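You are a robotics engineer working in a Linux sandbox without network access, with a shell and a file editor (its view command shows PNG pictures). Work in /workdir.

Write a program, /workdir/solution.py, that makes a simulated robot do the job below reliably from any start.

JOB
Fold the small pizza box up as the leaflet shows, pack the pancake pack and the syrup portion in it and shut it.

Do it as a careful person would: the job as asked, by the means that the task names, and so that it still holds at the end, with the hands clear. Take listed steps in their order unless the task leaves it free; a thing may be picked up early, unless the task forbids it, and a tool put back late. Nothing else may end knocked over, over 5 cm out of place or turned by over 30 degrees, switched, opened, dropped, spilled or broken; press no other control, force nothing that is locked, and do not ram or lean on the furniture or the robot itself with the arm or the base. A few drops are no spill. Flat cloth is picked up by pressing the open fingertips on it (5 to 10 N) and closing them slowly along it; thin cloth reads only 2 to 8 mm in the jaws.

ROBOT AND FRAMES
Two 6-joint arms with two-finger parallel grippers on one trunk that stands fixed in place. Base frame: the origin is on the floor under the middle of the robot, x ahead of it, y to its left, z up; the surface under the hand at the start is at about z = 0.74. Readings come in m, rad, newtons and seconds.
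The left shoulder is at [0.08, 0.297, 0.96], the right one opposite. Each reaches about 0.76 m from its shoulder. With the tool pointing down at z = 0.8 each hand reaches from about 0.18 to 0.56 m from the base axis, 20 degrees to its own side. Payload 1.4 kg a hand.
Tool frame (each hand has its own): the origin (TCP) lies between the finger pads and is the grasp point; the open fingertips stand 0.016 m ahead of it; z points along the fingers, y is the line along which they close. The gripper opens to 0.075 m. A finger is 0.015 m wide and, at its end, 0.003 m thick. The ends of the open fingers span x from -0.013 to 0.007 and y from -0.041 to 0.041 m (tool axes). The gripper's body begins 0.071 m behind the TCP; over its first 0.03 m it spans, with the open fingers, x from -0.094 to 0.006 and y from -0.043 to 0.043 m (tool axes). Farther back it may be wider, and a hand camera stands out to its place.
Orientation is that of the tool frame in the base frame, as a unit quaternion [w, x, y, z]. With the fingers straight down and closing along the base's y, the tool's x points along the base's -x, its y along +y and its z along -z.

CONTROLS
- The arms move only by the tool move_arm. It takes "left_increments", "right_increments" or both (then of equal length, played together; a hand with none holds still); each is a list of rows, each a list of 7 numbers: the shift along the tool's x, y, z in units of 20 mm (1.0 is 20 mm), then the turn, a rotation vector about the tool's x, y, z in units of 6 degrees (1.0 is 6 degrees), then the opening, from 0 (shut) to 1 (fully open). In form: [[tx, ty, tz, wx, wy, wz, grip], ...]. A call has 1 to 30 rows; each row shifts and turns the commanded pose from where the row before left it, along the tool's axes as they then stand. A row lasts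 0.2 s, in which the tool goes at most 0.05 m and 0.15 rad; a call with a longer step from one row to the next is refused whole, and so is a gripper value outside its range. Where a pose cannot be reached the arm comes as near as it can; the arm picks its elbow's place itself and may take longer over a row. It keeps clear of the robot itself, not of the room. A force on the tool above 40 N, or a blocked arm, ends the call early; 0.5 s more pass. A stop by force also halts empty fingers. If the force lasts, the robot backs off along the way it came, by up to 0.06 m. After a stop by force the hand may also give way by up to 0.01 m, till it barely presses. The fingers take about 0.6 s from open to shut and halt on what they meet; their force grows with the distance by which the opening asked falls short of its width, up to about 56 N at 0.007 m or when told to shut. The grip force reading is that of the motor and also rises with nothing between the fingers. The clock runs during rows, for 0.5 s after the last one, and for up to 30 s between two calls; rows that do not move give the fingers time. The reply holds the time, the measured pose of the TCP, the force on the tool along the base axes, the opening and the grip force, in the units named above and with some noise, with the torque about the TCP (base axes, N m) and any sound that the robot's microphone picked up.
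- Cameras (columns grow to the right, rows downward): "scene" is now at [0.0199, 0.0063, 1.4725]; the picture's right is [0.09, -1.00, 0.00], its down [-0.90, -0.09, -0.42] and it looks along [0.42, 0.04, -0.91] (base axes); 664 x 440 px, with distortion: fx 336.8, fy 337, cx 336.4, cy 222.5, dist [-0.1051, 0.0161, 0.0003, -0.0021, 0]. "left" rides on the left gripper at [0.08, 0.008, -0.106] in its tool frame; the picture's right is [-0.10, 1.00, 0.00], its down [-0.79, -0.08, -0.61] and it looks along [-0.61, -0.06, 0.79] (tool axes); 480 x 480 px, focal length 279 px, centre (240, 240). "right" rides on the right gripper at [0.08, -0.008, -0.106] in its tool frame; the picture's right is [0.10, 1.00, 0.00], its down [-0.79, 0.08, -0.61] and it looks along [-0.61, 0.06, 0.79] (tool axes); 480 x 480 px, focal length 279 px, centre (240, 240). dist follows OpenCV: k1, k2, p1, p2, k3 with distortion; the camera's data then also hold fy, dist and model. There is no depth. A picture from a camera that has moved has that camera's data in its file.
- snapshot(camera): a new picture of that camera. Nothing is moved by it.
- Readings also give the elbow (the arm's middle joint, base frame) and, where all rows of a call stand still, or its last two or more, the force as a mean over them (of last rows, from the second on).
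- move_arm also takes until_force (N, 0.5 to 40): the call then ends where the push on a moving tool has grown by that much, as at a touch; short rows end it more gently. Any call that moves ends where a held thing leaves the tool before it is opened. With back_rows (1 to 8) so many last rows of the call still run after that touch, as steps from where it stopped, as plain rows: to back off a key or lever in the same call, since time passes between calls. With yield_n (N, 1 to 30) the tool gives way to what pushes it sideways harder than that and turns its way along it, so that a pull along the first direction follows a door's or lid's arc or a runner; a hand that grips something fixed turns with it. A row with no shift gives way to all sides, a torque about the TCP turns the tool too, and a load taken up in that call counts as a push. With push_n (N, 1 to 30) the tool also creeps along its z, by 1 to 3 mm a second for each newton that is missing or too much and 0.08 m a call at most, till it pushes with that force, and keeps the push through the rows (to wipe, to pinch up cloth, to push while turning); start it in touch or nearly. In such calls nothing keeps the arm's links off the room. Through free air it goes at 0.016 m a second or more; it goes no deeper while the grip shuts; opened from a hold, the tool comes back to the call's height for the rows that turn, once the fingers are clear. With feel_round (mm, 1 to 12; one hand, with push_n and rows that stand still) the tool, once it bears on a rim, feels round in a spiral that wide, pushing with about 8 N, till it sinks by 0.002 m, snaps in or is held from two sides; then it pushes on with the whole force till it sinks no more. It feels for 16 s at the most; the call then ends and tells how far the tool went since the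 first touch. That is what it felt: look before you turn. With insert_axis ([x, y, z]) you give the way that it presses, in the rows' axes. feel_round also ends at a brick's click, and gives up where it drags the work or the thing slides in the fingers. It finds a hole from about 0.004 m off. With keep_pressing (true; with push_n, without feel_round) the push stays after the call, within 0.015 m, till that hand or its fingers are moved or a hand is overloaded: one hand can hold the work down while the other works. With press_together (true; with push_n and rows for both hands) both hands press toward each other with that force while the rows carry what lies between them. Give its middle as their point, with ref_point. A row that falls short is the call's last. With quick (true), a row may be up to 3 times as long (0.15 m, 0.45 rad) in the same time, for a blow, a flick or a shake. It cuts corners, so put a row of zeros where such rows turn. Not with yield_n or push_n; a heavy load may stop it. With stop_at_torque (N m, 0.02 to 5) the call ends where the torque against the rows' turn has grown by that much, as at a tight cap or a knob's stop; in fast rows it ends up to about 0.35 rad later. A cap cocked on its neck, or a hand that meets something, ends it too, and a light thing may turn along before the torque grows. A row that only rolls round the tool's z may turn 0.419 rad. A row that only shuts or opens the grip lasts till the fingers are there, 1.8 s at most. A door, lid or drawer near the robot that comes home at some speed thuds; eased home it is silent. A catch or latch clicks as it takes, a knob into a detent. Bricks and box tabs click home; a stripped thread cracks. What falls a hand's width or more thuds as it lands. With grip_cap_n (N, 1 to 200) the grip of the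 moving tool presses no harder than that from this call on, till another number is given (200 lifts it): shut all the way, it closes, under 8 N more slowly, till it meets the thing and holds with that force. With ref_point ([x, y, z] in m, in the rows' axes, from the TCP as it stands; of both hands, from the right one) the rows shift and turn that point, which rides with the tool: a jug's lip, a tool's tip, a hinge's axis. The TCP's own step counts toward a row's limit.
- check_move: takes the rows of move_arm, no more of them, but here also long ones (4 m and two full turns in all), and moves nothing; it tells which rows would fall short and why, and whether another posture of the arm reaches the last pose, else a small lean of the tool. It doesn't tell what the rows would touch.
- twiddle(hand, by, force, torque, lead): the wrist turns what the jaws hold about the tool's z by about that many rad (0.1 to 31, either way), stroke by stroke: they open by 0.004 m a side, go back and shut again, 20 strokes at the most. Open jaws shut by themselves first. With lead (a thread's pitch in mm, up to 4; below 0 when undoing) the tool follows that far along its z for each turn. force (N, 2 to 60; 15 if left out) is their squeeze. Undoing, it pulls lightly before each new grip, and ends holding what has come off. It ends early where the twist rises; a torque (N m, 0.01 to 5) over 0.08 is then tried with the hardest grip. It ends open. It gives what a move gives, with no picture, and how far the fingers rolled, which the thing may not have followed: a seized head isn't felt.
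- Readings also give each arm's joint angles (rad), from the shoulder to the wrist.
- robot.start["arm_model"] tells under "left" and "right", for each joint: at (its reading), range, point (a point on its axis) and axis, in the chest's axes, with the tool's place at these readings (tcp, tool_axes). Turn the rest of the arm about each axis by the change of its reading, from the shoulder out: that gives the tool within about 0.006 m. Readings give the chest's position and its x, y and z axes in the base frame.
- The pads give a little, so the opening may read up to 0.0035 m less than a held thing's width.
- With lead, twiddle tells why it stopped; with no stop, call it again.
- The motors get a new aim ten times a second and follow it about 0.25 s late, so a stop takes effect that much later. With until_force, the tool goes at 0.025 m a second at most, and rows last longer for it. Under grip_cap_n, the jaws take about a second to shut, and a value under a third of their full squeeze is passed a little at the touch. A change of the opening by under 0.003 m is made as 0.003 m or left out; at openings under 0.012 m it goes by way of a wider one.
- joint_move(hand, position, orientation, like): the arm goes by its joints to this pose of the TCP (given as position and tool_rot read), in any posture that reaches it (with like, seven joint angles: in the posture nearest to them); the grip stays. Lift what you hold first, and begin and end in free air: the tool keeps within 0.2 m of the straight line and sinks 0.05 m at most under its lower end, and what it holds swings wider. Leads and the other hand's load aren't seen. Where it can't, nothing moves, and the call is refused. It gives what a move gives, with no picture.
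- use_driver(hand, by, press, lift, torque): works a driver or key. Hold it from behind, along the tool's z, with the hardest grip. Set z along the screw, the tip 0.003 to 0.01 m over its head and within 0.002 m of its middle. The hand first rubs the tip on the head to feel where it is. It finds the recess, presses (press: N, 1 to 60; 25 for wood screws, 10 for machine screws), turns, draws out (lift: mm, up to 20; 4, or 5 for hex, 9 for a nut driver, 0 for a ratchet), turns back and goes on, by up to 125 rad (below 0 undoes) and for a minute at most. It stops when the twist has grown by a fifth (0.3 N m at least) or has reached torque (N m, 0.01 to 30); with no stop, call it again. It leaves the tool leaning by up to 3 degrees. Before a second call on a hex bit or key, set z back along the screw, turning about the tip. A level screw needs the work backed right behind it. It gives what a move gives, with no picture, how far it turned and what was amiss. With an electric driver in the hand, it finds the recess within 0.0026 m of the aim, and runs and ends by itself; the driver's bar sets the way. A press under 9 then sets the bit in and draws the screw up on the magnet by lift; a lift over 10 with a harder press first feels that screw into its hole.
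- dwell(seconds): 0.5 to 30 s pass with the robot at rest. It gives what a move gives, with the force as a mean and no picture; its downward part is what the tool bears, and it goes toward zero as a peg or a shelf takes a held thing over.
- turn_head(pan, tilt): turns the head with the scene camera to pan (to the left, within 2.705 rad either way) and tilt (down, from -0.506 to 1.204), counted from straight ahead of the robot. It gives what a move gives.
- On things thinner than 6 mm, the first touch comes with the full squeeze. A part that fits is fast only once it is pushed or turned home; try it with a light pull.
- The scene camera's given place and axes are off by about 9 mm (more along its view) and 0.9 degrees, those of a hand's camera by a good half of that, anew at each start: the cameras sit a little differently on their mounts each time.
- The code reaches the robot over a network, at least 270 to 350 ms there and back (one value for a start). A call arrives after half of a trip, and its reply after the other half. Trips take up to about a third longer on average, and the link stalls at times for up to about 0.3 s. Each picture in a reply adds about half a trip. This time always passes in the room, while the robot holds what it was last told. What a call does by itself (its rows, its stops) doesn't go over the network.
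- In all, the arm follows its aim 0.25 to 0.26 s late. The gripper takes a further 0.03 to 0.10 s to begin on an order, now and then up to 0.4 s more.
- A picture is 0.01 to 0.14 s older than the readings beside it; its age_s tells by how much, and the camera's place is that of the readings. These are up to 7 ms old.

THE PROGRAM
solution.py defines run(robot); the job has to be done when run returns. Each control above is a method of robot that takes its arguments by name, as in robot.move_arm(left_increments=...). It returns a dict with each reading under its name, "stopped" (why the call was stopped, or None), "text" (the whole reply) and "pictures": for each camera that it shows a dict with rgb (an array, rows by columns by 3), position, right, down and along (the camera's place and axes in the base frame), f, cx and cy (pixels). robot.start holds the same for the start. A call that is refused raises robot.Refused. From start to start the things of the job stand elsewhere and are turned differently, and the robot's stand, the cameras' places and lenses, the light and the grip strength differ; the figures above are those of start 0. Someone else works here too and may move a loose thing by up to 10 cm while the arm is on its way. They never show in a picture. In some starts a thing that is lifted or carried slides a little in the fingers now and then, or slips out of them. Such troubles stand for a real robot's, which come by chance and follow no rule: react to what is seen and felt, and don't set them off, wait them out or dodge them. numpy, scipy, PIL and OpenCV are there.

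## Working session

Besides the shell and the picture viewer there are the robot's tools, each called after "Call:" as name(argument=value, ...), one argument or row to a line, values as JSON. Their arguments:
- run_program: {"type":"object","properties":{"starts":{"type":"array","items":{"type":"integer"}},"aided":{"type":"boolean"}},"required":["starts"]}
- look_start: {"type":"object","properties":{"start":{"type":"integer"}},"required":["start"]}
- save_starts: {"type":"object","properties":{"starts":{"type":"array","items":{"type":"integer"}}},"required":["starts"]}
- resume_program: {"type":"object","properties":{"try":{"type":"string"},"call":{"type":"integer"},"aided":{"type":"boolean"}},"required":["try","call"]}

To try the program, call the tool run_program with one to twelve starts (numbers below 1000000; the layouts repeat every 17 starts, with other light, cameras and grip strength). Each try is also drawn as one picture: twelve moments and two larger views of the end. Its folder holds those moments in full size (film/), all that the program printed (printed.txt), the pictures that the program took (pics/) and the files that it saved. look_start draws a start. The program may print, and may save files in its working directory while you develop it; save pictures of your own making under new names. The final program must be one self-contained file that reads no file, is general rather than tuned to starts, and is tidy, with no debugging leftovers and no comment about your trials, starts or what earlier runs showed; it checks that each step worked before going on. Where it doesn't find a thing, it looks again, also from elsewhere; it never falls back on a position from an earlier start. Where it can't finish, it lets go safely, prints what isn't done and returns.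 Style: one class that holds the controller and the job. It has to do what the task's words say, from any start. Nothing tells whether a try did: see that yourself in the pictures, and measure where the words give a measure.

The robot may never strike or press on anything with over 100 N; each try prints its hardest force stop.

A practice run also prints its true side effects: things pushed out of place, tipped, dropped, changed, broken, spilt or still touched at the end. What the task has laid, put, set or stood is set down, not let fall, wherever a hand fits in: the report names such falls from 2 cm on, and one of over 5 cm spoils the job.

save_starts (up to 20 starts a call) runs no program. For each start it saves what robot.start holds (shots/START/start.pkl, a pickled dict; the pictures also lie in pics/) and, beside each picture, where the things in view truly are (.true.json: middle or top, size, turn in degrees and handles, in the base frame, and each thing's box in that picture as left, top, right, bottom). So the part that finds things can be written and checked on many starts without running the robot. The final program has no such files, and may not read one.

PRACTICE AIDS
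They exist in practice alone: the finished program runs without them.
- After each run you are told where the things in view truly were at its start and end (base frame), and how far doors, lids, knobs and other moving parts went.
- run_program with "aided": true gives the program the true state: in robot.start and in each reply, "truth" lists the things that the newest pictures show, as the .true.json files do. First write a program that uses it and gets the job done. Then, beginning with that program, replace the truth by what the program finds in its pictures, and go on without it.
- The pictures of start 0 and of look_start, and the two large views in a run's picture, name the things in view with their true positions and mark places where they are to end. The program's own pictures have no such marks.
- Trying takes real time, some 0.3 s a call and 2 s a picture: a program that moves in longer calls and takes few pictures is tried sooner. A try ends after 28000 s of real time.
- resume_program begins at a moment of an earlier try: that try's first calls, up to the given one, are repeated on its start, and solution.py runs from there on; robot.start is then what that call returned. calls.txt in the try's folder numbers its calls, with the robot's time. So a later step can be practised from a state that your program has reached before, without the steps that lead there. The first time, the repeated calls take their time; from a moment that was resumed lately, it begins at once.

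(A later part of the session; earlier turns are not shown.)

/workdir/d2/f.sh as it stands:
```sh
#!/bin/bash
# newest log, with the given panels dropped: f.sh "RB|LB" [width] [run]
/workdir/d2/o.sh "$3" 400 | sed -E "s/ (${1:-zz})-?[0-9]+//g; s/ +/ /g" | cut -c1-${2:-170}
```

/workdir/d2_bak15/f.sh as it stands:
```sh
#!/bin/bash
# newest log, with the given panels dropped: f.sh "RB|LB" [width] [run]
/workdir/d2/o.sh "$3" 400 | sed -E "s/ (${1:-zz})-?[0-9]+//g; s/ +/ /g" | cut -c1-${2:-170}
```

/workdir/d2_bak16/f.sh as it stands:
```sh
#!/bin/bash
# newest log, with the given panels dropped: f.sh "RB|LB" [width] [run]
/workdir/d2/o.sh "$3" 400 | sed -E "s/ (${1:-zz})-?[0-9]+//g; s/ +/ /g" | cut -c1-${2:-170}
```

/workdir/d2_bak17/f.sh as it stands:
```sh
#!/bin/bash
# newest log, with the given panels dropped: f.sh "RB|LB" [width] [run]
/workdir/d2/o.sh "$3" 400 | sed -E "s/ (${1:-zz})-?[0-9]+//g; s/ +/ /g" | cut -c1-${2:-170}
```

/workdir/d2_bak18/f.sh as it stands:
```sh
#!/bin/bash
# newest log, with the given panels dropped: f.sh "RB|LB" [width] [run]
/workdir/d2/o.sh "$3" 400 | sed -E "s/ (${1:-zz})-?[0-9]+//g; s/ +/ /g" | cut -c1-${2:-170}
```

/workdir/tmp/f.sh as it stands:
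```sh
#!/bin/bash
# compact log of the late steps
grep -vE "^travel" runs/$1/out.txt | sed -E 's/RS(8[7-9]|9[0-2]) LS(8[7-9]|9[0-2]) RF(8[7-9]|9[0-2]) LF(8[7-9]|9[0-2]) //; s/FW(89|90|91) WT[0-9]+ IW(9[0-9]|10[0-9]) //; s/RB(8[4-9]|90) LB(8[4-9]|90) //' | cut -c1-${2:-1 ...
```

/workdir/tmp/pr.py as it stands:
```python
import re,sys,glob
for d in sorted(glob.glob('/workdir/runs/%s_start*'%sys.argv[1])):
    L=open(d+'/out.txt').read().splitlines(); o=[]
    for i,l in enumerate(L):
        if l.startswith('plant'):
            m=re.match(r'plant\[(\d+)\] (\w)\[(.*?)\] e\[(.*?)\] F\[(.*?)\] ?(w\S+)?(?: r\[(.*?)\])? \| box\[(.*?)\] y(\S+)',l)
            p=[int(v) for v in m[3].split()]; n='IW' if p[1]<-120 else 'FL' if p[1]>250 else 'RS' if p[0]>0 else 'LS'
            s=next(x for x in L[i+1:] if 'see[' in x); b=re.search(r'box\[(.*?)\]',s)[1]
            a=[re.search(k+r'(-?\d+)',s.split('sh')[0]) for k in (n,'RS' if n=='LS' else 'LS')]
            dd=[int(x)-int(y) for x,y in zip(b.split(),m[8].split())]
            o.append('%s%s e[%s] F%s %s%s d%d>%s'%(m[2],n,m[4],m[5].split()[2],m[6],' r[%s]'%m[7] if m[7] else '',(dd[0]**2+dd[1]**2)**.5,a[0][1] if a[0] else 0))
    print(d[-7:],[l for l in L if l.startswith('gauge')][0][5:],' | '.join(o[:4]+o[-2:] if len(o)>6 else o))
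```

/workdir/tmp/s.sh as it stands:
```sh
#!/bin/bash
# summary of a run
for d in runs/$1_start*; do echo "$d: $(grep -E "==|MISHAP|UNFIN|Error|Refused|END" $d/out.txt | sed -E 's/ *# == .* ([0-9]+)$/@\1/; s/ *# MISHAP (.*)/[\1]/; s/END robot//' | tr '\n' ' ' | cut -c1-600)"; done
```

Call:
run_program(
  starts=[0,3,5,12,13,14,15,16,1,7],
  aided=true,
)

```text
start 0: the program ran to its end; ended at 1188 s after 452 calls; force stops 0; side effects: none; picture: runs/126_start0/film.png
truly, at the start (base frame, m): small pizza box middle [0.381, 0.148, 0.741], turned -154.0 degrees; pancake pack middle [0.305, 0.461, 0.751], turned -123.0 degrees; small pizza box inside top [0.382, 0.147, 0.743], turned -154.0 degrees; syrup portion middle [0.256, -0.355, 0.749], turned -49.0 degrees; small pizza box wall top middle [0.319, 0.275, 0.741], turned to -0.0 degrees (shut 90.0, open 0.0); small pizza box front wall middle [0.332, 0.249, 0.741], turned to -0.0 degrees (shut 90.0, open 0.0); small pizza box inner wall middle [0.307, 0.301, 0.741], turned to -0.0 degrees (shut 90.0, open 0.0); small pizza box right front ear middle [0.236, 0.203, 0.741], turned to -0.0 degrees (shut 90.0, open 0.0); small pizza box left front ear middle [0.428, 0.296, 0.741], turned to -0.0 degrees (shut 90.0, open 0.0); small pizza box right side middle [0.285, 0.102, 0.741], turned to -0.0 degrees (shut 90.0, open 0.0); small pizza box left side middle [0.478, 0.195, 0.741], turned to -0.0 degrees (shut 90.0, open 0.0); small pizza box lid flap middle [0.521, -0.141, 0.741], turned to 0.0 degrees (shut 90.0, open 0.0); small pizza box back wall middle [0.43, 0.047, 0.741], turned to -0.0 degrees (shut 90.0, open 0.0); small pizza box right back ear middle [0.334, 0.001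, 0.741], turned to 0.0 degrees (shut 90.0, open 0.0); small pizza box right lid wing middle [0.391, -0.094, 0.741], turned to 0.0 degrees (shut 90.0, open 0.0); small pizza box left back ear middle [0.526, 0.094, 0.741], turned to 0.0 degrees (shut 90.0, open 0.0)
truly, at the end (base frame, m): small pizza box inside top [0.409, 0.067, 0.743], turned 160.0 degrees; small pizza box wall top middle [0.438, 0.147, 0.793], turned to 87.2 degrees (shut 90.0, open 0.0); small pizza box front wall middle [0.439, 0.15, 0.767], turned to 89.5 degrees (shut 90.0, open 0.0); small pizza box inner wall middle [0.437, 0.144, 0.768], turned to 93.2 degrees (shut 90.0, open 0.0); small pizza box lid flap middle [0.436, 0.14, 0.772], turned to 86.7 degrees (shut 90.0, open 0.0); small pizza box right side middle [0.333, 0.096, 0.767], turned to 89.2 degrees (shut 90.0, open 0.0); small pizza box right lid wing middle [0.336, 0.092, 0.773], turned to 87.8 degrees (shut 90.0, open 0.0); small pizza box lid middle [0.408, 0.062, 0.793], turned to 91.8 degrees (shut 90.0, open 0.0)
truly, parts that move: small pizza box wall top turns from 90 (shut) to 0 (open) degrees: -0 at the start, -0.2 to 90.3 on the way, 87.2 at the end; small pizza box front wall turns from 90 (shut) to 0 (open) degrees: -0 at the start, -0.2 to 90.5 on the way, 89.5 at the end; small pizza box inner wall turns from 90 (shut) to 0 (open) degrees: -0 at the start, -0 to 110.3 on the way, 93.2 at the end; small pizza box right front ear turns from 90 (shut) to 0 (open) degrees: -0 at the start, -4.2 to 94.4 on the way, 89.6 at the end; small pizza box left front ear turns from 90 (shut) to 0 (open) degrees: -0 at the start, -3.8 to 113 on the way, 89.6 at the end; small pizza box right side turns from 90 (shut)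 to 0 (open) degrees: -0 at the start, -0 to 138.3 on the way, 89.2 at the end; small pizza box left side turns from 90 (shut) to 0 (open) degrees: -0 at the start, -0 to 138.2 on the way, 89.2 at the end; small pizza box lid flap turns from 90 (shut) to 0 (open) degrees: 0 at the start, -26 to 109.9 on the way, 86.7 at the end

start 3: the program ran to its end; ended at 1483 s after 591 calls; force stops 0; side effects: syrup portion was let fall 2 cm into its place; picture: runs/126_start3/film.png
truly, at the start (base frame, m): small pizza box middle [0.497, 0.045, 0.741], turned -149.0 degrees; pancake pack middle [0.475, 0.456, 0.751], turned 162.0 degrees; small pizza box inside top [0.498, 0.043, 0.743], turned -149.0 degrees; syrup portion middle [0.409, -0.278, 0.749], turned 78.0 degrees; small pizza box right side middle [0.405, -0.011, 0.741], turned to -0.0 degrees (shut 90.0, open 0.0); small pizza box right back ear middle [0.463, -0.106, 0.741], turned to 0.0 degrees (shut 90.0, open 0.0); small pizza box right front ear middle [0.347, 0.085, 0.741], turned to -0.0 degrees (shut 90.0, open 0.0); small pizza box right lid wing middle [0.529, -0.196, 0.741], turned to 0.0 degrees (shut 90.0, open 0.0); small pizza box back wall middle [0.555, -0.052, 0.741], turned to -0.0 degrees (shut 90.0, open 0.0); small pizza box front wall middle [0.439, 0.141, 0.741], turned to -0.0 degrees (shut 90.0, open 0.0); small pizza box wall top middle [0.424, 0.165, 0.741], turned to -0.0 degrees (shut 90.0, open 0.0); small pizza box lid middle [0.61, -0.143, 0.741], turned to 0.0 degrees (shut 90.0, open 0.0); small pizza box inner wall middle [0.409, 0.19, 0.741], turned to -0.0 degrees (shut 90.0, open 0.0); small pizza box left side middle [0.588, 0.1, 0.741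], turned to -0.0 degrees (shut 90.0, open 0.0); small pizza box left back ear middle [0.646, 0.004, 0.741], turned to 0.0 degrees (shut 90.0, open 0.0); small pizza box left front ear middle [0.53, 0.196, 0.741], turned to -0.0 degrees (shut 90.0, open 0.0)
truly, at the end (base frame, m): small pizza box middle [0.442, 0.131, 0.741], turned 168.0 degrees; small pizza box right front ear middle [0.408, 0.224, 0.768], turned to 89.6 degrees (shut 90.0, open 0.0); small pizza box wall top middle [0.459, 0.213, 0.793], turned to 82.5 degrees (shut 90.0, open 0.0); small pizza box front wall middle [0.46, 0.216, 0.767], turned to 89.5 degrees (shut 90.0, open 0.0); small pizza box inner wall middle [0.459, 0.209, 0.768], turned to 96.6 degrees (shut 90.0, open 0.0); small pizza box right side middle [0.361, 0.149, 0.767], turned to 88.8 degrees (shut 90.0, open 0.0)
truly, parts that move: small pizza box right side turns from 90 (shut) to 0 (open) degrees: -0 at the start, -0 to 137.3 on the way, 88.8 at the end; small pizza box right back ear turns from 90 (shut) to 0 (open) degrees: 0 at the start, -2.5 to 140.4 on the way, 84.9 at the end; small pizza box right front ear turns from 90 (shut) to 0 (open) degrees: -0 at the start, -2.4 to 95.5 on the way, 89.6 at the end; small pizza box right lid wing turns from 90 (shut) to 0 (open) degrees: 0 at the start, -0.5 to 115.8 on the way, 69.2 at the end; small pizza box back wall turns from 90 (shut) to 0 (open) degrees: -0 at the start, -1.5 to 90.5 on the way, 81.8 at the end; small pizza box front wall turns from 90 (shut) to 0 (open) degrees: -0 at the start, -0.7 to 90.5 on the way, 89.5 at the end; small pizza box wall top turns from 90 (shut) to 0 (open) degrees: -0 at the start, -0.3 to 91 on the way, 82.5 at the end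; small pizza box lid turns from 90 (shut) to 0 (open) degrees: 0 at the start, -1.7 to 26.7 on the way, 10.4 at the end
shutting the lid: the back wall won't stand
shutting the lid: the back wall won't stand
shutting the lid: the back wall won't stand
shutting the lid: the back wall won't stand
shutting the lid: the back wall won't stand

start 5: the program ran to its end; ended at 1128 s after 440 calls; force stops 0; side effects: none; picture: runs/126_start5/film.png
truly, at the start (base frame, m): small pizza box middle [0.366, 0.021, 0.741], turned 175.0 degrees; pancake pack middle [0.358, 0.383, 0.751], turned 145.0 degrees; small pizza box inside top [0.366, 0.019, 0.743], turned 175.0 degrees; syrup portion middle [0.565, -0.322, 0.749], turned 81.0 degrees; small pizza box right front ear middle [0.27, 0.142, 0.741], turned to -0.0 degrees (shut 90.0, open 0.0); small pizza box back wall middle [0.356, -0.091, 0.741], turned to -0.0 degrees (shut 90.0, open 0.0); small pizza box front wall middle [0.376, 0.133, 0.741], turned to -0.0 degrees (shut 90.0, open 0.0); small pizza box right back ear middle [0.25, -0.081, 0.741], turned to 0.0 degrees (shut 90.0, open 0.0); small pizza box wall top middle [0.379, 0.161, 0.741], turned to -0.0 degrees (shut 90.0, open 0.0); small pizza box inner wall middle [0.381, 0.19, 0.741], turned to -0.0 degrees (shut 90.0, open 0.0); small pizza box lid middle [0.347, -0.198, 0.741], turned to 0.0 degrees (shut 90.0, open 0.0); small pizza box right lid wing middle [0.25, -0.192, 0.741], turned to 0.0 degrees (shut 90.0, open 0.0); small pizza box right side middle [0.26, 0.03, 0.741], turned to -0.0 degrees (shut 90.0, open 0.0); small pizza box left back ear middle [0.463, -0.1, 0.741], turned to 0.0 degrees (shut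 90.0, open 0.0); small pizza box left lid wing middle [0.443, -0.209, 0.741], turned to 0.0 degrees (shut 90.0, open 0.0); small pizza box left front ear middle [0.483, 0.124, 0.741], turned to -0.0 degrees (shut 90.0, open 0.0)
truly, at the end (base frame, m): small pizza box inside top [0.434, 0.04, 0.743], turned 155.0 degrees; small pizza box wall top middle [0.47, 0.117, 0.793], turned to 88.8 degrees (shut 90.0, open 0.0); small pizza box right side middle [0.36, 0.077, 0.767], turned to 89.2 degrees (shut 90.0, open 0.0); small pizza box right lid wing middle [0.363, 0.073, 0.773], turned to 87.8 degrees (shut 90.0, open 0.0); small pizza box front wall middle [0.472, 0.12, 0.767], turned to 89.5 degrees (shut 90.0, open 0.0); small pizza box lid flap middle [0.467, 0.111, 0.771], turned to 87.7 degrees (shut 90.0, open 0.0); small pizza box inner wall middle [0.469, 0.114, 0.767], turned to 91.6 degrees (shut 90.0, open 0.0)
truly, parts that move: small pizza box right front ear turns from 90 (shut) to 0 (open) degrees: -0 at the start, -3.8 to 113.9 on the way, 89.6 at the end; small pizza box back wall turns from 90 (shut) to 0 (open) degrees: -0 at the start, -1.7 to 90.5 on the way, 89 at the end; small pizza box front wall turns from 90 (shut) to 0 (open) degrees: -0 at the start, -0.8 to 90.5 on the way, 89.5 at the end; small pizza box right back ear turns from 90 (shut) to 0 (open) degrees: 0 at the start, -3.9 to 143.6 on the way, 89.4 at the end; small pizza box wall top turns from 90 (shut) to 0 (open) degrees: -0 at the start, -0.2 to 91.1 on the way, 88.8 at the end; small pizza box inner wall turns from 90 (shut) to 0 (open) degrees: -0 at the start, -0.1 to 109.3 on the way, 91.6 at the end; small pizza box lid turns from 90 (shut) to 0 (open)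 degrees: 0 at the start, -4 to 91 on the way, 91 at the end; small pizza box right lid wing turns from 90 (shut) to 0 (open) degrees: 0 at the start, 0 to 119.7 on the way, 87.8 at the end

start 12: the program ran to its end; ended at 1160 s after 455 calls; force stops 0; side effects: none; picture: runs/126_start12/film.png
truly, at the start (base frame, m): small pizza box middle [0.409, 0.041, 0.741], turned -165.0 degrees; pancake pack middle [0.467, 0.325, 0.751], turned -112.0 degrees; small pizza box inside top [0.409, 0.039, 0.743], turned -165.0 degrees; syrup portion middle [0.289, -0.322, 0.749], turned -51.0 degrees; small pizza box right back ear middle [0.334, -0.095, 0.741], turned to 0.0 degrees (shut 90.0, open 0.0); small pizza box right lid wing middle [0.373, -0.2, 0.741], turned to 0.0 degrees (shut 90.0, open 0.0); small pizza box right side middle [0.305, 0.013, 0.741], turned to -0.0 degrees (shut 90.0, open 0.0); small pizza box back wall middle [0.438, -0.068, 0.741], turned to -0.0 degrees (shut 90.0, open 0.0); small pizza box lid middle [0.466, -0.171, 0.741], turned to 0.0 degrees (shut 90.0, open 0.0); small pizza box lid flap middle [0.492, -0.27, 0.741], turned to 0.0 degrees (shut 90.0, open 0.0); small pizza box right front ear middle [0.276, 0.121, 0.741], turned to -0.0 degrees (shut 90.0, open 0.0); small pizza box left back ear middle [0.541, -0.04, 0.741], turned to 0.0 degrees (shut 90.0, open 0.0); small pizza box left lid wing middle [0.56, -0.149, 0.741], turned to 0.0 degrees (shut 90.0, open 0.0); small pizza box front wall middle [0.379, 0.149, 0.741], turned to -0.0 degrees (shut 90.0, open 0.0); small pizza box left side middle [0.512, 0.068, 0.741], turned to -0.0 degrees (shut 90.0, open 0.0); small pizza box inner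 wall middle [0.364, 0.204, 0.741], turned to -0.0 degrees (shut 90.0, open 0.0)
truly, at the end (base frame, m): small pizza box middle [0.345, 0.163, 0.741], turned 179.0 degrees; small pizza box wall top middle [0.346, 0.246, 0.793], turned to 87.9 degrees (shut 90.0, open 0.0); small pizza box lid flap middle [0.346, 0.238, 0.778], turned to 88.0 degrees (shut 90.0, open 0.0); small pizza box front wall middle [0.346, 0.249, 0.767], turned to 89.5 degrees (shut 90.0, open 0.0); small pizza box inner wall middle [0.346, 0.243, 0.768], turned to 92.5 degrees (shut 90.0, open 0.0); small pizza box lid middle [0.345, 0.155, 0.796], turned to 90.3 degrees (shut 90.0, open 0.0); small pizza box left side middle [0.427, 0.161, 0.767], turned to 89.1 degrees (shut 90.0, open 0.0)
truly, parts that move: small pizza box right back ear turns from 90 (shut) to 0 (open) degrees: 0 at the start, -3.2 to 144.1 on the way, 89.5 at the end; small pizza box right lid wing turns from 90 (shut) to 0 (open) degrees: 0 at the start, 0 to 124.5 on the way, 87.7 at the end; small pizza box right side turns from 90 (shut) to 0 (open) degrees: -0 at the start, -0 to 137.6 on the way, 89.1 at the end; small pizza box back wall turns from 90 (shut) to 0 (open) degrees: -0 at the start, -0.7 to 90.5 on the way, 87.4 at the end; small pizza box lid turns from 90 (shut) to 0 (open) degrees: 0 at the start, -1.7 to 90.3 on the way, 90.3 at the end; small pizza box lid flap turns from 90 (shut) to 0 (open) degrees: 0 at the start, -25.4 to 104.1 on the way, 88 at the end; small pizza box right front ear turns from 90 (shut) to 0 (open) degrees: -0 at the start, -3.1 to 114.2 on the way, 89.6 at the end; small pizza box left back ear turns from 90 (shut) to 0 (open) degrees: 0 at the start, -3.7 to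 143.6 on the way, 89.4 at the end

start 13: the program ran to its end; ended at 1115 s after 447 calls; force stops 0; side effects: none; picture: runs/126_start13/film.png
truly, at the start (base frame, m): small pizza box middle [0.348, 0.101, 0.741], turned 149.0 degrees; pancake pack middle [0.473, 0.426, 0.751], turned -148.0 degrees; small pizza box inside top [0.347, 0.099, 0.743], turned 149.0 degrees; syrup portion middle [0.408, -0.344, 0.749], turned -165.0 degrees; small pizza box lid flap middle [0.181, -0.174, 0.741], turned to 0.0 degrees (shut 90.0, open 0.0); small pizza box left lid wing middle [0.315, -0.14, 0.741], turned to 0.0 degrees (shut 90.0, open 0.0); small pizza box right front ear middle [0.315, 0.252, 0.741], turned to -0.0 degrees (shut 90.0, open 0.0); small pizza box lid middle [0.234, -0.087, 0.741], turned to 0.0 degrees (shut 90.0, open 0.0); small pizza box inner wall middle [0.436, 0.246, 0.741], turned to -0.0 degrees (shut 90.0, open 0.0); small pizza box wall top middle [0.421, 0.221, 0.741], turned to -0.0 degrees (shut 90.0, open 0.0); small pizza box left back ear middle [0.381, -0.05, 0.741], turned to 0.0 degrees (shut 90.0, open 0.0); small pizza box front wall middle [0.406, 0.197, 0.741], turned to -0.0 degrees (shut 90.0, open 0.0)
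truly, at the end (base frame, m): small pizza box middle [0.363, 0.15, 0.741], turned 165.0 degrees; small pizza box wall top middle [0.384, 0.23, 0.793], turned to 76.1 degrees (shut 90.0, open 0.0); small pizza box front wall middle [0.385, 0.234, 0.767], turned to 89.6 degrees (shut 90.0, open 0.0); small pizza box lid flap middle [0.382, 0.223, 0.773], turned to 90.3 degrees (shut 90.0, open 0.0); small pizza box inner wall middle [0.383, 0.227, 0.769], turned to 102.9 degrees (shut 90.0, open 0.0); small pizza box right lid wing middle [0.287, 0.168, 0.773], turned to 87.8 degrees (shut 90.0, open 0.0); small pizza box right side middle [0.284, 0.171, 0.767], turned to 89.1 degrees (shut 90.0, open 0.0); small pizza box lid middle [0.362, 0.145, 0.793], turned to 89.8 degrees (shut 90.0, open 0.0)
truly, parts that move: small pizza box lid flap turns from 90 (shut) to 0 (open) degrees: 0 at the start, -25 to 123.1 on the way, 90.3 at the end; small pizza box left lid wing turns from 90 (shut) to 0 (open) degrees: 0 at the start, 0 to 120.7 on the way, 87.8 at the end; small pizza box right front ear turns from 90 (shut) to 0 (open) degrees: -0 at the start, -3.1 to 113.6 on the way, 89.6 at the end; small pizza box lid turns from 90 (shut) to 0 (open) degrees: 0 at the start, -2.7 to 89.8 on the way, 89.8 at the end; small pizza box inner wall turns from 90 (shut) to 0 (open) degrees: -0 at the start, -0.2 to 125.1 on the way, 102.9 at the end; small pizza box wall top turns from 90 (shut) to 0 (open) degrees: -0 at the start, -0.2 to 81.9 on the way, 76.1 at the end; small pizza box left back ear turns from 90 (shut) to 0 (open) degrees: 0 at the start, -3.4 to 142.8 on the way, 89.5 at the end; small pizza box front wall turns from 90 (shut) to 0 (open) degrees: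 -0 at the start, -0.4 to 90.6 on the way, 89.6 at the end

start 14: the program ran to its end; ended at 1417 s after 572 calls; force stops 0; side effects: none; picture: runs/126_start14/film.png
truly, at the start (base frame, m): small pizza box middle [0.474, 0.093, 0.741], turned 173.0 degrees; pancake pack middle [0.472, 0.487, 0.751], turned -125.0 degrees; small pizza box inside top [0.474, 0.091, 0.743], turned 173.0 degrees; syrup portion middle [0.507, -0.298, 0.749], turned 35.0 degrees; small pizza box right front ear middle [0.382, 0.218, 0.741], turned to -0.0 degrees (shut 90.0, open 0.0); small pizza box right side middle [0.368, 0.106, 0.741], turned to -0.0 degrees (shut 90.0, open 0.0); small pizza box front wall middle [0.488, 0.204, 0.741], turned to -0.0 degrees (shut 90.0, open 0.0); small pizza box wall top middle [0.492, 0.233, 0.741], turned to -0.0 degrees (shut 90.0, open 0.0); small pizza box inner wall middle [0.496, 0.261, 0.741], turned to -0.0 degrees (shut 90.0, open 0.0); small pizza box right back ear middle [0.354, -0.004, 0.741], turned to 0.0 degrees (shut 90.0, open 0.0); small pizza box back wall middle [0.46, -0.019, 0.741], turned to -0.0 degrees (shut 90.0, open 0.0); small pizza box left front ear middle [0.594, 0.191, 0.741], turned to -0.0 degrees (shut 90.0, open 0.0); small pizza box lid flap middle [0.433, -0.226, 0.741], turned to 0.0 degrees (shut 90.0, open 0.0); small pizza box left side middle [0.58, 0.079, 0.741], turned to -0.0 degrees (shut 90.0, open 0.0); small pizza box right lid wing middle [0.35, -0.116, 0.741], turned to 0.0 degrees (shut 90.0, open 0.0); small pizza box left back ear middle [0.566, -0.032, 0.741], turned to 0.0 degrees (shut 90.0, open 0.0)
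truly, at the end (base frame, m): small pizza box middle [0.354, 0.214, 0.741], turned 171.0 degrees; pancake pack middle [0.383, 0.195, 0.754], turned 78.0 degrees; small pizza box inside top [0.354, 0.213, 0.743], turned 171.0 degrees; syrup portion middle [0.31, 0.218, 0.752], turned 26.0 degrees; small pizza box right front ear middle [0.316, 0.305, 0.768], turned to 89.6 degrees (shut 90.0, open 0.0); small pizza box wall top middle [0.368, 0.297, 0.793], turned to 81.6 degrees (shut 90.0, open 0.0); small pizza box front wall middle [0.368, 0.3, 0.767], turned to 89.5 degrees (shut 90.0, open 0.0); small pizza box inner wall middle [0.367, 0.293, 0.768], turned to 97.5 degrees (shut 90.0, open 0.0); small pizza box right side middle [0.273, 0.228, 0.767], turned to 88.8 degrees (shut 90.0, open 0.0); small pizza box left side middle [0.435, 0.201, 0.767], turned to 88.8 degrees (shut 90.0, open 0.0)
truly, parts that move: small pizza box right front ear turns from 90 (shut) to 0 (open) degrees: -0 at the start, -2.9 to 95.3 on the way, 89.6 at the end; small pizza box right side turns from 90 (shut) to 0 (open) degrees: -0 at the start, -0 to 137.4 on the way, 88.8 at the end; small pizza box front wall turns from 90 (shut) to 0 (open) degrees: -0 at the start, -1.1 to 90.5 on the way, 89.5 at the end; small pizza box wall top turns from 90 (shut) to 0 (open) degrees: -0 at the start, -0.2 to 91 on the way, 81.6 at the end; small pizza box inner wall turns from 90 (shut) to 0 (open) degrees: -0 at the start, -0 to 110.5 on the way, 97.5 at the end; small pizza box right back ear turns from 90 (shut) to 0 (open) degrees: 0 at the start, -3 to 139.6 on the way, 85.8 at the end; small pizza box back wall turns from 90 (shut) to 0 (open) degrees: -0 at the start, -1.3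 to 90.5 on the way, 47.3 at the end; small pizza box left front ear turns from 90 (shut) to 0 (open) degrees: -0 at the start, -3.6 to 113.5 on the way, 89.6 at the end
shutting the lid: a wing is outside
shutting the lid: the lid has caught
shutting the lid: the lid has caught
shutting the lid: the lid has caught
shutting the lid: the back wall won't stand

start 15: the program ran to its end; ended at 1541 s after 631 calls; force stops 0; side effects: none; picture: runs/126_start15/film.png
truly, at the start (base frame, m): small pizza box middle [0.366, 0.077, 0.741], turned -177.0 degrees; pancake pack middle [0.451, 0.386, 0.751], turned 76.0 degrees; small pizza box inside top [0.366, 0.075, 0.743], turned -177.0 degrees; syrup portion middle [0.339, -0.407, 0.749], turned 131.0 degrees; small pizza box lid flap middle [0.384, -0.244, 0.741], turned to 0.0 degrees (shut 90.0, open 0.0); small pizza box right lid wing middle [0.282, -0.151, 0.741], turned to 0.0 degrees (shut 90.0, open 0.0); small pizza box inner wall middle [0.356, 0.246, 0.741], turned to -0.0 degrees (shut 90.0, open 0.0); small pizza box wall top middle [0.358, 0.218, 0.741], turned to -0.0 degrees (shut 90.0, open 0.0); small pizza box lid middle [0.378, -0.142, 0.741], turned to 0.0 degrees (shut 90.0, open 0.0); small pizza box right front ear middle [0.252, 0.183, 0.741], turned to -0.0 degrees (shut 90.0, open 0.0); small pizza box front wall middle [0.359, 0.189, 0.741], turned to -0.0 degrees (shut 90.0, open 0.0); small pizza box left lid wing middle [0.475, -0.14, 0.741], turned to 0.0 degrees (shut 90.0, open 0.0)
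truly, at the end (base frame, m): small pizza box inside top [0.407, 0.064, 0.743], turned 149.0 degrees; small pizza box right side middle [0.338, 0.108, 0.767], turned to 89.2 degrees (shut 90.0, open 0.0); small pizza box right lid wing middle [0.34, 0.104, 0.773], turned to 87.8 degrees (shut 90.0, open 0.0); small pizza box wall top middle [0.451, 0.137, 0.793], turned to 87.4 degrees (shut 90.0, open 0.0); small pizza box front wall middle [0.453, 0.14, 0.767], turned to 89.5 degrees (shut 90.0, open 0.0); small pizza box lid flap middle [0.447, 0.131, 0.772], turned to 87.5 degrees (shut 90.0, open 0.0); small pizza box inner wall middle [0.449, 0.135, 0.768], turned to 93.0 degrees (shut 90.0, open 0.0); small pizza box lid middle [0.405, 0.061, 0.793], turned to 91.1 degrees (shut 90.0, open 0.0)
truly, parts that move: small pizza box lid flap turns from 90 (shut) to 0 (open) degrees: 0 at the start, -20.9 to 121.2 on the way, 87.5 at the end; small pizza box right lid wing turns from 90 (shut) to 0 (open) degrees: 0 at the start, 0 to 115.6 on the way, 87.8 at the end; small pizza box inner wall turns from 90 (shut) to 0 (open) degrees: -0 at the start, -0.1 to 112.2 on the way, 93 at the end; small pizza box wall top turns from 90 (shut) to 0 (open) degrees: -0 at the start, -0.2 to 90 on the way, 87.4 at the end; small pizza box lid turns from 90 (shut) to 0 (open) degrees: 0 at the start, -2.7 to 91.1 on the way, 91.1 at the end; small pizza box right front ear turns from 90 (shut) to 0 (open) degrees: -0 at the start, -3.5 to 94.8 on the way, 89.6 at the end; small pizza box front wall turns from 90 (shut) to 0 (open) degrees: -0 at the start, -1.8 to 90.5 on the way, 89.5 at the end; small pizza box left lid wing turns from 90 (shut) to 0 (open) degrees: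 0 at the start, 0 to 116.8 on the way, 87.8 at the end
raising the back wall: the card is not in the jaws
shutting the lid: a hand was stopped
shutting the lid: a hand was stopped
shutting the lid: a hand was stopped
shutting the lid: a hand was stopped

start 16: the program ran to its end; ended at 1291 s after 524 calls; force stops 1, the hardest at 40 N; side effects: none; picture: runs/126_start16/film.png
truly, at the start (base frame, m): small pizza box middle [0.512, 0.012, 0.741], turned 151.0 degrees; pancake pack middle [0.557, 0.365, 0.751], turned 176.0 degrees; small pizza box inside top [0.511, 0.01, 0.743], turned 151.0 degrees; syrup portion middle [0.565, -0.329, 0.749], turned -49.0 degrees; small pizza box right lid wing middle [0.32, -0.137, 0.741], turned to 0.0 degrees (shut 90.0, open 0.0); small pizza box right back ear middle [0.364, -0.035, 0.741], turned to 0.0 degrees (shut 90.0, open 0.0); small pizza box lid middle [0.406, -0.181, 0.741], turned to 0.0 degrees (shut 90.0, open 0.0); small pizza box back wall middle [0.458, -0.087, 0.741], turned to -0.0 degrees (shut 90.0, open 0.0); small pizza box lid flap middle [0.357, -0.27, 0.741], turned to 0.0 degrees (shut 90.0, open 0.0); small pizza box left lid wing middle [0.49, -0.23, 0.741], turned to 0.0 degrees (shut 90.0, open 0.0); small pizza box right side middle [0.418, 0.063, 0.741], turned to -0.0 degrees (shut 90.0, open 0.0); small pizza box left back ear middle [0.552, -0.138, 0.741], turned to 0.0 degrees (shut 90.0, open 0.0); small pizza box left side middle [0.606, -0.04, 0.741], turned to -0.0 degrees (shut 90.0, open 0.0); small pizza box right front ear middle [0.472, 0.162, 0.741], turned to -0.0 degrees (shut 90.0, open 0.0); small pizza box front wall middle [0.566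, 0.11, 0.741], turned to -0.0 degrees (shut 90.0, open 0.0); small pizza box wall top middle [0.58, 0.135, 0.741], turned to -0.0 degrees (shut 90.0, open 0.0)
truly, at the end (base frame, m): small pizza box inside top [0.449, 0.035, 0.743], turned 160.0 degrees; small pizza box wall top middle [0.478, 0.115, 0.793], turned to 86.4 degrees (shut 90.0, open 0.0); small pizza box front wall middle [0.479, 0.118, 0.767], turned to 89.5 degrees (shut 90.0, open 0.0); small pizza box lid flap middle [0.476, 0.107, 0.774], turned to 87.0 degrees (shut 90.0, open 0.0); small pizza box inner wall middle [0.477, 0.111, 0.768], turned to 94.0 degrees (shut 90.0, open 0.0); small pizza box right side middle [0.373, 0.064, 0.767], turned to 89.1 degrees (shut 90.0, open 0.0); small pizza box right lid wing middle [0.376, 0.06, 0.774], turned to 87.8 degrees (shut 90.0, open 0.0)
truly, parts that move: small pizza box right lid wing turns from 90 (shut) to 0 (open) degrees: 0 at the start, 0 to 120.2 on the way, 87.8 at the end; small pizza box right back ear turns from 90 (shut) to 0 (open) degrees: 0 at the start, -2.6 to 146 on the way, 89.4 at the end; small pizza box lid turns from 90 (shut) to 0 (open) degrees: 0 at the start, -2.3 to 91.5 on the way, 91.5 at the end; small pizza box back wall turns from 90 (shut) to 0 (open) degrees: -0 at the start, -1.6 to 90.5 on the way, 87.7 at the end; small pizza box lid flap turns from 90 (shut) to 0 (open) degrees: 0 at the start, -24.9 to 122.8 on the way, 87 at the end; small pizza box left lid wing turns from 90 (shut) to 0 (open) degrees: 0 at the start, -0.2 to 112.5 on the way, 87.8 at the end; small pizza box right side turns from 90 (shut) to 0 (open) degrees: -0 at the start, -0 to 137.1 on the way, 89.1 at the end; small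 pizza box left back ear turns from 90 (shut) to 0 (open) degrees: 0 at the start, -4.1 to 147.4 on the way, 89.4 at the end
folding the first side up: the card is not in the jaws
locking the front wall: a hand was stopped
packing the syrup portion: the syrup portion is not in the jaws

start 1: the program ran to its end; ended at 1308 s after 510 calls; force stops 1, the hardest at 40 N; side effects: none; picture: runs/126_start1/film.png
truly, at the start (base frame, m): small pizza box middle [0.297, -0.009, 0.741], turned -164.0 degrees; pancake pack middle [0.425, 0.231, 0.751], turned 146.0 degrees; small pizza box inside top [0.297, -0.011, 0.743], turned -164.0 degrees; syrup portion middle [0.314, -0.401, 0.749], turned -133.0 degrees; small pizza box front wall middle [0.265, 0.099, 0.741], turned to -0.0 degrees (shut 90.0, open 0.0); small pizza box left front ear middle [0.368, 0.129, 0.741], turned to -0.0 degrees (shut 90.0, open 0.0); small pizza box wall top middle [0.257, 0.126, 0.741], turned to -0.0 degrees (shut 90.0, open 0.0); small pizza box left side middle [0.4, 0.021, 0.741], turned to -0.0 degrees (shut 90.0, open 0.0); small pizza box inner wall middle [0.249, 0.154, 0.741], turned to 0.0 degrees (shut 90.0, open 0.0); small pizza box back wall middle [0.328, -0.117, 0.741], turned to -0.0 degrees (shut 90.0, open 0.0); small pizza box right back ear middle [0.225, -0.146, 0.741], turned to 0.0 degrees (shut 90.0, open 0.0); small pizza box lid middle [0.358, -0.22, 0.741], turned to 0.0 degrees (shut 90.0, open 0.0); small pizza box right lid wing middle [0.266, -0.25, 0.741], turned to 0.0 degrees (shut 90.0, open 0.0); small pizza box right side middle [0.194, -0.039, 0.741], turned to 0.0 degrees (shut 90.0, open 0.0); small pizza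 box left back ear middle [0.431, -0.087, 0.741], turned to 0.0 degrees (shut 90.0, open 0.0); small pizza box left lid wing middle [0.452, -0.196, 0.741], turned to 0.0 degrees (shut 90.0, open 0.0)
truly, at the end (base frame, m): small pizza box middle [0.325, 0.137, 0.741], turned 166.0 degrees; small pizza box right front ear middle [0.295, 0.231, 0.767], turned to 89.6 degrees (shut 90.0, open 0.0); small pizza box wall top middle [0.346, 0.218, 0.793], turned to 87.0 degrees (shut 90.0, open 0.0); small pizza box front wall middle [0.347, 0.221, 0.767], turned to 89.5 degrees (shut 90.0, open 0.0); small pizza box lid flap middle [0.344, 0.211, 0.772], turned to 88.9 degrees (shut 90.0, open 0.0); small pizza box inner wall middle [0.345, 0.214, 0.768], turned to 93.5 degrees (shut 90.0, open 0.0); small pizza box right side middle [0.246, 0.157, 0.767], turned to 89.2 degrees (shut 90.0, open 0.0); small pizza box lid middle [0.324, 0.132, 0.793], turned to 89.9 degrees (shut 90.0, open 0.0)
truly, parts that move: small pizza box front wall turns from 90 (shut) to 0 (open) degrees: -0 at the start, -0.2 to 90.5 on the way, 89.5 at the end; small pizza box left front ear turns from 90 (shut) to 0 (open) degrees: -0 at the start, -2.5 to 112.9 on the way, 89.6 at the end; small pizza box wall top turns from 90 (shut) to 0 (open) degrees: -0 at the start, -1.3 to 87 on the way, 87 at the end; small pizza box left side turns from 90 (shut) to 0 (open) degrees: -0 at the start, -0 to 137 on the way, 89.2 at the end; small pizza box inner wall turns from 90 (shut) to 0 (open) degrees: 0 at the start, 0 to 109.6 on the way, 93.5 at the end; small pizza box back wall turns from 90 (shut) to 0 (open) degrees: -0 at the start, -0.8 to 90.5 on the way, 90 at the end; small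 pizza box right back ear turns from 90 (shut) to 0 (open) degrees: 0 at the start, -2.8 to 142.4 on the way, 89.3 at the end; small pizza box lid turns from 90 (shut) to 0 (open) degrees: 0 at the start, -2.3 to 89.9 on the way, 89.9 at the end
folding the first side up: a hand was stopped
raising the back wall: a hand was stopped
raising the back wall: a hand was stopped
raising the back wall: the card is not in the jaws

start 7: the program ran to its end; ended at 1668 s after 644 calls; force stops 1, the hardest at 40 N; side effects: none; picture: runs/126_start7/film.png
truly, at the start (base frame, m): small pizza box middle [0.417, 0.09, 0.741], turned -170.0 degrees; pancake pack middle [0.457, 0.484, 0.751], turned -104.0 degrees; small pizza box inside top [0.417, 0.089, 0.743], turned -170.0 degrees; syrup portion middle [0.323, -0.257, 0.749], turned 85.0 degrees; small pizza box right back ear middle [0.331, -0.038, 0.741], turned to 0.0 degrees (shut 90.0, open 0.0); small pizza box right side middle [0.311, 0.072, 0.741], turned to -0.0 degrees (shut 90.0, open 0.0); small pizza box right lid wing middle [0.36, -0.146, 0.741], turned to 0.0 degrees (shut 90.0, open 0.0); small pizza box right front ear middle [0.292, 0.183, 0.741], turned to -0.0 degrees (shut 90.0, open 0.0); small pizza box inner wall middle [0.388, 0.257, 0.741], turned to -0.0 degrees (shut 90.0, open 0.0); small pizza box wall top middle [0.393, 0.229, 0.741], turned to -0.0 degrees (shut 90.0, open 0.0); small pizza box back wall middle [0.436, -0.02, 0.741], turned to -0.0 degrees (shut 90.0, open 0.0); small pizza box front wall middle [0.398, 0.201, 0.741], turned to -0.0 degrees (shut 90.0, open 0.0); small pizza box lid middle [0.454, -0.126, 0.741], turned to 0.0 degrees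 (shut 90.0, open 0.0); small pizza box left front ear middle [0.503, 0.219, 0.741], turned to -0.0 degrees (shut 90.0, open 0.0); small pizza box left back ear middle [0.541, -0.002, 0.741], turned to 0.0 degrees (shut 90.0, open 0.0); small pizza box lid flap middle [0.472, -0.227, 0.741], turned to 0.0 degrees (shut 90.0, open 0.0)
truly, at the end (base frame, m): small pizza box middle [0.396, 0.123, 0.741], turned 171.0 degrees; small pizza box wall top middle [0.409, 0.205, 0.793], turned to 82.3 degrees (shut 90.0, open 0.0); small pizza box front wall middle [0.409, 0.208, 0.767], turned to 89.5 degrees (shut 90.0, open 0.0); small pizza box lid flap middle [0.407, 0.197, 0.772], turned to 88.0 degrees (shut 90.0, open 0.0); small pizza box inner wall middle [0.408, 0.202, 0.768], turned to 97.2 degrees (shut 90.0, open 0.0); small pizza box right side middle [0.315, 0.135, 0.767], turned to 89.2 degrees (shut 90.0, open 0.0)
truly, parts that move: small pizza box right back ear turns from 90 (shut) to 0 (open) degrees: 0 at the start, -2.9 to 142.6 on the way, 89.6 at the end; small pizza box right side turns from 90 (shut) to 0 (open) degrees: -0 at the start, -0 to 137.3 on the way, 89.2 at the end; small pizza box right lid wing turns from 90 (shut) to 0 (open) degrees: 0 at the start, 0 to 113.7 on the way, 87.8 at the end; small pizza box right front ear turns from 90 (shut) to 0 (open) degrees: -0 at the start, -2.8 to 95.6 on the way, 89.6 at the end; small pizza box inner wall turns from 90 (shut) to 0 (open) degrees: -0 at the start, -0.2 to 112.8 on the way, 97.2 at the end; small pizza box wall top turns from 90 (shut) to 0 (open) degrees: -0 at the start, -0.2 to 87.1 on the way, 82.3 at the end; small pizza box back wall turns from 90 (shut) to 0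 (open) degrees: -0 at the start, -0.8 to 90.5 on the way, 88.3 at the end; small pizza box front wall turns from 90 (shut) to 0 (open) degrees: -0 at the start, -0.5 to 90.5 on the way, 89.5 at the end
folding the first side up: a hand was stopped
locking the front wall: an edge won't rise
locking the front wall: an edge won't rise
shutting the lid: the back wall won't stand
shutting the lid: the back wall won't stand
```

```bash
cd /workdir; tmp/s.sh 126; python3 tmp/pr.py 126 | cut -c1-330
```

```text
runs/126_start0: @2 @44 @66 @97 @142 @198 @266 @266 @321 @336 @351 @362 @382 @397  1183 s, real 1246 s, cpu 203 s, calls 451 
runs/126_start1: @2 @45 [a hand was stopped] @74 @108 @143 @181 @265 @265 [a hand was stopped] [a hand was stopped] [the card is not in the jaws] @375 @390 @405 @420 @439 @454  1302 s, real 1372 s, cpu 247 s, calls 509 
runs/126_start12: @2 @43 @63 @89 @124 @179 @268 @268 @328 @343 @358 @368 @385 @400  1155 s, real 1259 s, cpu 211 s, calls 454 
runs/126_start13: @2 @46 @66 @96 @134 @181 @255 @255 @309 @324 @339 @349 @372 @391  1110 s, real 1217 s, cpu 200 s, calls 446 
runs/126_start14: @1 @41 @80 @104 @148 @205 @264 @264 @318 @333 @348 @359 @376 @390 [a wing is outside] [the lid has caught] [the lid has caught] [the lid has caught] [the back wall won't stand] UNFINISHED shutting the lid failed again and again  1411 s, real 1486 s, cpu 260 s, calls 571 
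runs/126_start15: @1 @45 @88 @128 @173 @219 @305 @305 [the card is not in the jaws] @377 @392 @407 @417 @437 @461 [a hand was stopped] [a hand was stopped] [a hand was stopped] [a hand was stopped]  1536 s, real 1543 s, cpu 267 s, calls 630 
runs/126_start16: @2 @43 [the card is not in the jaws] @81 @111 @156 @203 [a hand was stopped] @321 @321 @368 @384 @399 @414 @434 [the syrup portion is not in the jaws] @457  1286 s, real 1407 s, cpu 246 s, calls 523 
runs/126_start3: @2 @40 @67 @94 @140 @198 @270 @270 @330 @346 @357 @366 @386 @405 [the back wall won't stand] [the back wall won't stand] [the back wall won't stand] [the back wall won't stand] [the back wall won't stand] UNFINISHED shutting the lid failed again and again  1477 s, real 1498 s, cpu 241 s, calls 590 
runs/126_start5: @2 @45 @91 @121 @156 @202 @261 @261 @307 @323 @338 @353 @372 @386  1124 s, real 1240 s, cpu 211 s, calls 439 
runs/126_start7: @2 @44 [a hand was stopped] @78 @110 @156 @214 [an edge won't rise] [an edge won't rise] @384 @384 @448 @463 @478 @488 @508 @522 [the back wall won't stand] [the back wall won't stand]  1662 s, real 1634 s, cpu 267 s, calls 643 
_start0  [-1 -3 0] chi2 0.4 18 lRS e[4 -1 1] F-20 w66/11 d4>15 | lRS e[4 -1 1] F-19 w65/12 d7>24 | lLS e[1 -3 -2] F-17 w65/11 d7>14 | lLS e[-1 -2 -1] F-19 w62/11 d10>23 | lIW e[2 -2 -1] F-19 w64/10 d8>17 | rFL e[2 3 1] F-22 w60/13 d7>18
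_start1  [11 1 0] chi2 1.0 19 lLS e[-3 -3 1] F-21 w64/12 d5>9 | lLS e[-4 -1 1] F-19 w63/9 d10>26 | rRS e[1 -2 3] F-19 w63/12 d1>20 | lIW e[-3 -2 2] F-24 w70/14 d47>12 | rFL e[0 4 1] F-23 w57/12 d4>26 | rFL e[0 3 2] F-21 w57/12 d7>28
start12  [0 3 0] chi2 0.6 18 lRS e[4 -3 -1] F-20 w63/13 d9>15 | lRS e[4 -3 -2] F-20 w60/12 d4>25 | rLS e[-2 1 0] F-20 w66/11 d9>19 | lIW e[1 -2 0] F-20 w68/10 d3>17 | rFL e[-1 5 1] F-20 w59/13 d8>18 | rFL e[-1 5 1] F-22 w57/14 d5>26
start13  [-4 2 0] chi2 0.7 19 rLS e[0 1 -2] F-20 w65/12 d7>19 | rRS e[2 1 -1] F-20 w68/10 d7>17 | lIW e[3 0 -2] F-17 w65/12 d7>17 | rFL e[1 3 1] F-22 w60/14 d7>17
start14  [9 0 0] chi2 0.7 17 rRS e[5 4 2] F-22 w65/12 d5>17 | rRS e[6 2 1] F-21 w63/11 d5>26 | rLS e[0 2 -2] F-20 w65/12 d5>20 | lIW e[1 -2 1] F-21 w66/14 d3>18 | rFL e[0 4 0] F-19 w58/12 d7>21
start15  [7 -2 0] chi2 0.9 19 lLS e[2 -1 -3] F-19 w66/10 d11>20 | lRS e[4 -3 -1] F-20 w66/12 d6>20 | lIW e[1 1 -4] F-20 w67/10 d6>0 | lIW e[2 1 -6] F-22 w68/11 d10>0 | rFL e[1 4 2] F-24 w59/13 d8>19 | rFL e[2 4 2] F-22 w58/11 d9>28
start16  [-4 0 0] chi2 0.5 18 rRS e[2 2 -1] F-20 w64/11 d4>19 | rRS e[1 2 -1] F-20 w64/14 d5>20 | rLS e[-2 0 -2] F-22 w64/15 d3>8 | rLS e[-2 2 -2] F-18 w66/10 d8>22 | lIW e[2 -1 -2] F-18 w66/10 d3>18 | rFL e[0 4 1] F-21 w60/10 d11>20
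_start3  [0 -4 0] chi2 0.5 16 lRS e[4 -2 0] F-20 w65/14 d4>18 | lRS e[6 -4 0] F-19 w60/12 d6>27 | lLS e[0 0 -1] F-20 w65/15 d8>19 | lIW e[3 0 -1] F-19 w66/13 d8>17 | rFL e[1 6 0] F-22 w59/15 d8>19 | rFL e[0 6 0] F-21 w57/7 d3>26
_start5  [1 3 0] chi2 0.6 19 rLS e[2 1 -1] F-19 w63/10 d13>13 | rLS e[0 1 -1] F-21 w60/13 d11>24 | rRS e[4 1 0] F-21 w66/13 d7>15 | rRS e[4 1 0] F-21 w65/9 d7>25 | lIW e[1 0 -1] F-19 w66/12 d3>17 | rFL e[2 0 0] F-22 w61/12 d13>19
_start7  [-5 4 0] chi2 0.5 18 lRS e[5 -3 -1] F-19 w64/11 d0>5 | lRS e[7 -3 -2] F-23 w62/11 d4>18 | lRS e[6 -2 -2] F-21 w62/9 d5>27 | lLS e[1 -4 -3] F-18 w66/12 d13>6 | rFL e[3 3 1] F-21 w60/11 d10>18 | rFL e[2 4 1] F-19 w57/11 d9>26
```

```bash
cd /workdir; tmp/f.sh 126_start3 210 | sed -n '/== packing the syrup/,$p' | head -60
```

```text
  # == packing the syrup portion 386
  # found syr [-91 444 0] sT0.81 sB0.23 lT0.28 lB0.18 err3
   see[393] box[415 160] y169 RB83 LB88 BW24 RW70 LW69 FL53 sh0.98 ERR LB-6
take[394] r[-87 447 5] e[0 3 -1] F[0 0 0] w47/6 | box[415 160] y169 RB83 LB88 BW24 RW70 LW69 FL53  
carry[395] r[-86 446 86] e[0 1 -5] F[-1 0 1] w47/6 | box[415 160] y169 RB83 LB88 BW24 RW70 LW69 FL53  
   see[400] box[415 160] y169 RB83 LB88 BW24 RW70 LW69 FL53 sh0.91 ERR LB-6 syr451
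carry[401] r[34 5 30] e[-4 -1 21] F[0 -3 -10] w47/6 | box[415 160] y169 RB83 LB88 BW24 RW70 LW69 FL53  
leave[402] r[37 7 96] e[-1 1 -8] F[0 -2 0] w58/0 | box[414 159] y170 RB83 LB88 BW25 RW70 LW69 FL53  
   see[405] box[414 159] y170 RB83 LB88 BW25 RW70 LW69 FL53 sh0.91 ERR LB-6
  # inbox syr [38 6 0] sT0.24 sB0.14 lT0.27 lB0.18 rT0.11 rB0.76 err0
  # == shutting the lid 405
   see[410] box[414 159] y170 RB83 LB88 BW25 RW70 LW69 FL53 sh1.00 ERR LB-6
take[411] l[-1 -81 34] e[-1 2 4] F[0 0 -1] w9/30 | box[414 158] y170 RB83 LB88 BW25 RW70 LW69 FL53  
  # choose 4
   see[416] box[414 158] y170 RB83 LB88 BW25 RW70 LW69 FL52 sh0.95 ERR LB-6
  tight {'r table': 2}
rise[419] r[-60 34 166] e[1 -1 -4] F[-5 -4 0] w75/0 | box[414 158] y170 RB83 LB90 BW89 LID20 RW70 LW69 FL52  
   see[423] box[419 171] y171 RB83 LB89 BW85 LID19 RW70 LW70 FL52 sh0.99 ERR  MOVED12
  # MISHAP the back wall won't stand
  tight {'r reach': -33}
   see[432] box[419 171] y171 BW81 LID18 RW70 LW69 FL52 sh0.98 
  # route -1 19
  tight {'r reach': -33}
   see[436] box[421 170] y173 BW38 LID9 RW69 LW69 FL52 sh0.98 
  # inbox pan [-32 11 0] sT0.29 sB0.70 lT0.26 lB0.21 err7
  # inbox syr [33 7 0] sT0.23 sB0.53 lT0.20 lB0.19 sT0.23 sB0.51 lT0.20 lB0.75 err4
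take[447] l[0 -82 32] e[0 1 2] F[-1 0 -1] w9/32 | box[421 170] y173 BW38 LID9 RW69 LW69 FL52  
  # place -64 -> 20 cost 1 [ 1  0 -2]
slide[448] l[3 -82 31] e[3 1 1] F[-2 -1 -2] w9/31 | box[438 170] y157 BW38 LID9 RW69 LW69 FL52  
  # choose 4
rise[457] r[-60 33 165] e[1 -2 -5] F[-3 -4 1] w75/0 | box[439 170] y157 BW88 LID20 RW69 LW69 FL52  
   see[461] box[439 170] y157 BW88 LID20 RW69 LW69 FL52 sh0.99 
  # MISHAP the back wall won't stand
   see[470] box[439 170] y157 BW85 LID18 RW69 LW69 FL52 sh0.96 
   see[474] box[446 166] y162 BW37 LID9 RW69 LW69 FL52 sh0.99 
  # inbox pan [-29 10 0] sT0.29 sB0.68 lT0.25 lB0.19 err5
  # inbox syr [35 6 0] sT0.24 sB0.51 lT0.27 lB0.19 sT0.23 sB0.49 lT0.20 lB0.74 err2
take[485] l[0 -81 30] e[0 2 0] F[1 -1 -1] w9/32 | box[446 166] y162 BW37 LID9 RW69 LW69 FL52  
  # place 9 -> 20 cost 0 [ 0 -1  0]
slide[486] l[2 -80 30] e[2 3 0] F[-1 1 -2] w9/32 | box[444 142] y162 BW37 LID9 RW69 LW69 FL52  
  # choose 4
rise[495] r[-60 34 167] e[1 -1 -4] F[-4 -3 1] w75/0 | box[444 141] y162 BW88 LID21 RW69 LW69 FL52  
   see[499] box[444 141] y162 BW88 LID21 RW69 LW69 FL52 sh0.99 
  # MISHAP the back wall won't stand
   see[508] box[444 141] y162 BW83 LID19 RW69 LW69 FL52 sh0.94 
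   see[513] box[450 138] y166 BW82 LID10 RW69 LW69 FL52 sh0.99 
  # inbox pan [-31 7 0] sT0.30 sB0.68 lT0.25 lB0.17 err9
  # inbox syr [35 8 0] sT0.24 sB0.51 lT0.29 lB0.14 sT0.23 sB0.49 lT0.20 lB0.77 err3
take[524] l[0 -81 31] e[0 2 1] F[0 1 0] w9/29 | box[450 137] y166 BW39 LID10 RW69 LW69 FL52  
  # place -12 -> 20 cost 0 [ 0  0 -1]
slide[525] l[0 -82 30] e[0 1 0] F[-1 0 -2] w9/30 | box[451 138] y159 BW39 LID10 RW69 LW69 FL52  
  # choose 3
rise[534] r[-60 34 168] e[0 -1 -3] F[2 1 -1] w75/0 | box[451 138] y159 BW88 LID21 RW69 LW69 FL52  
   see[538] box[451 138] y159 BW88 LID21 RW69 LW69 FL52 sh0.99 
  # MISHAP the back wall won't stand
   see[547] box[451 138] y159 BW84 LID19 RW69 LW69 FL52 sh0.95 
   see[551] box[458 134] y164 BW83 LID10 RW69 LW69 FL52 sh0.98 
  # inbox pan [-29 15 0] sT0.30 sB0.68 lT0.25 lB0.17 err4
  # inbox syr [35 9 0] sT0.23 sB0.50 lT0.29 lB0.13 sT0.23 sB0.49 lT0.20 lB0.73 err2
take[562] l[-3 -82 31] e[-3 1 1] F[0 0 -1] w9/31 | box[458 134] y164 BW40 LID10 RW69 LW69 FL52  
```

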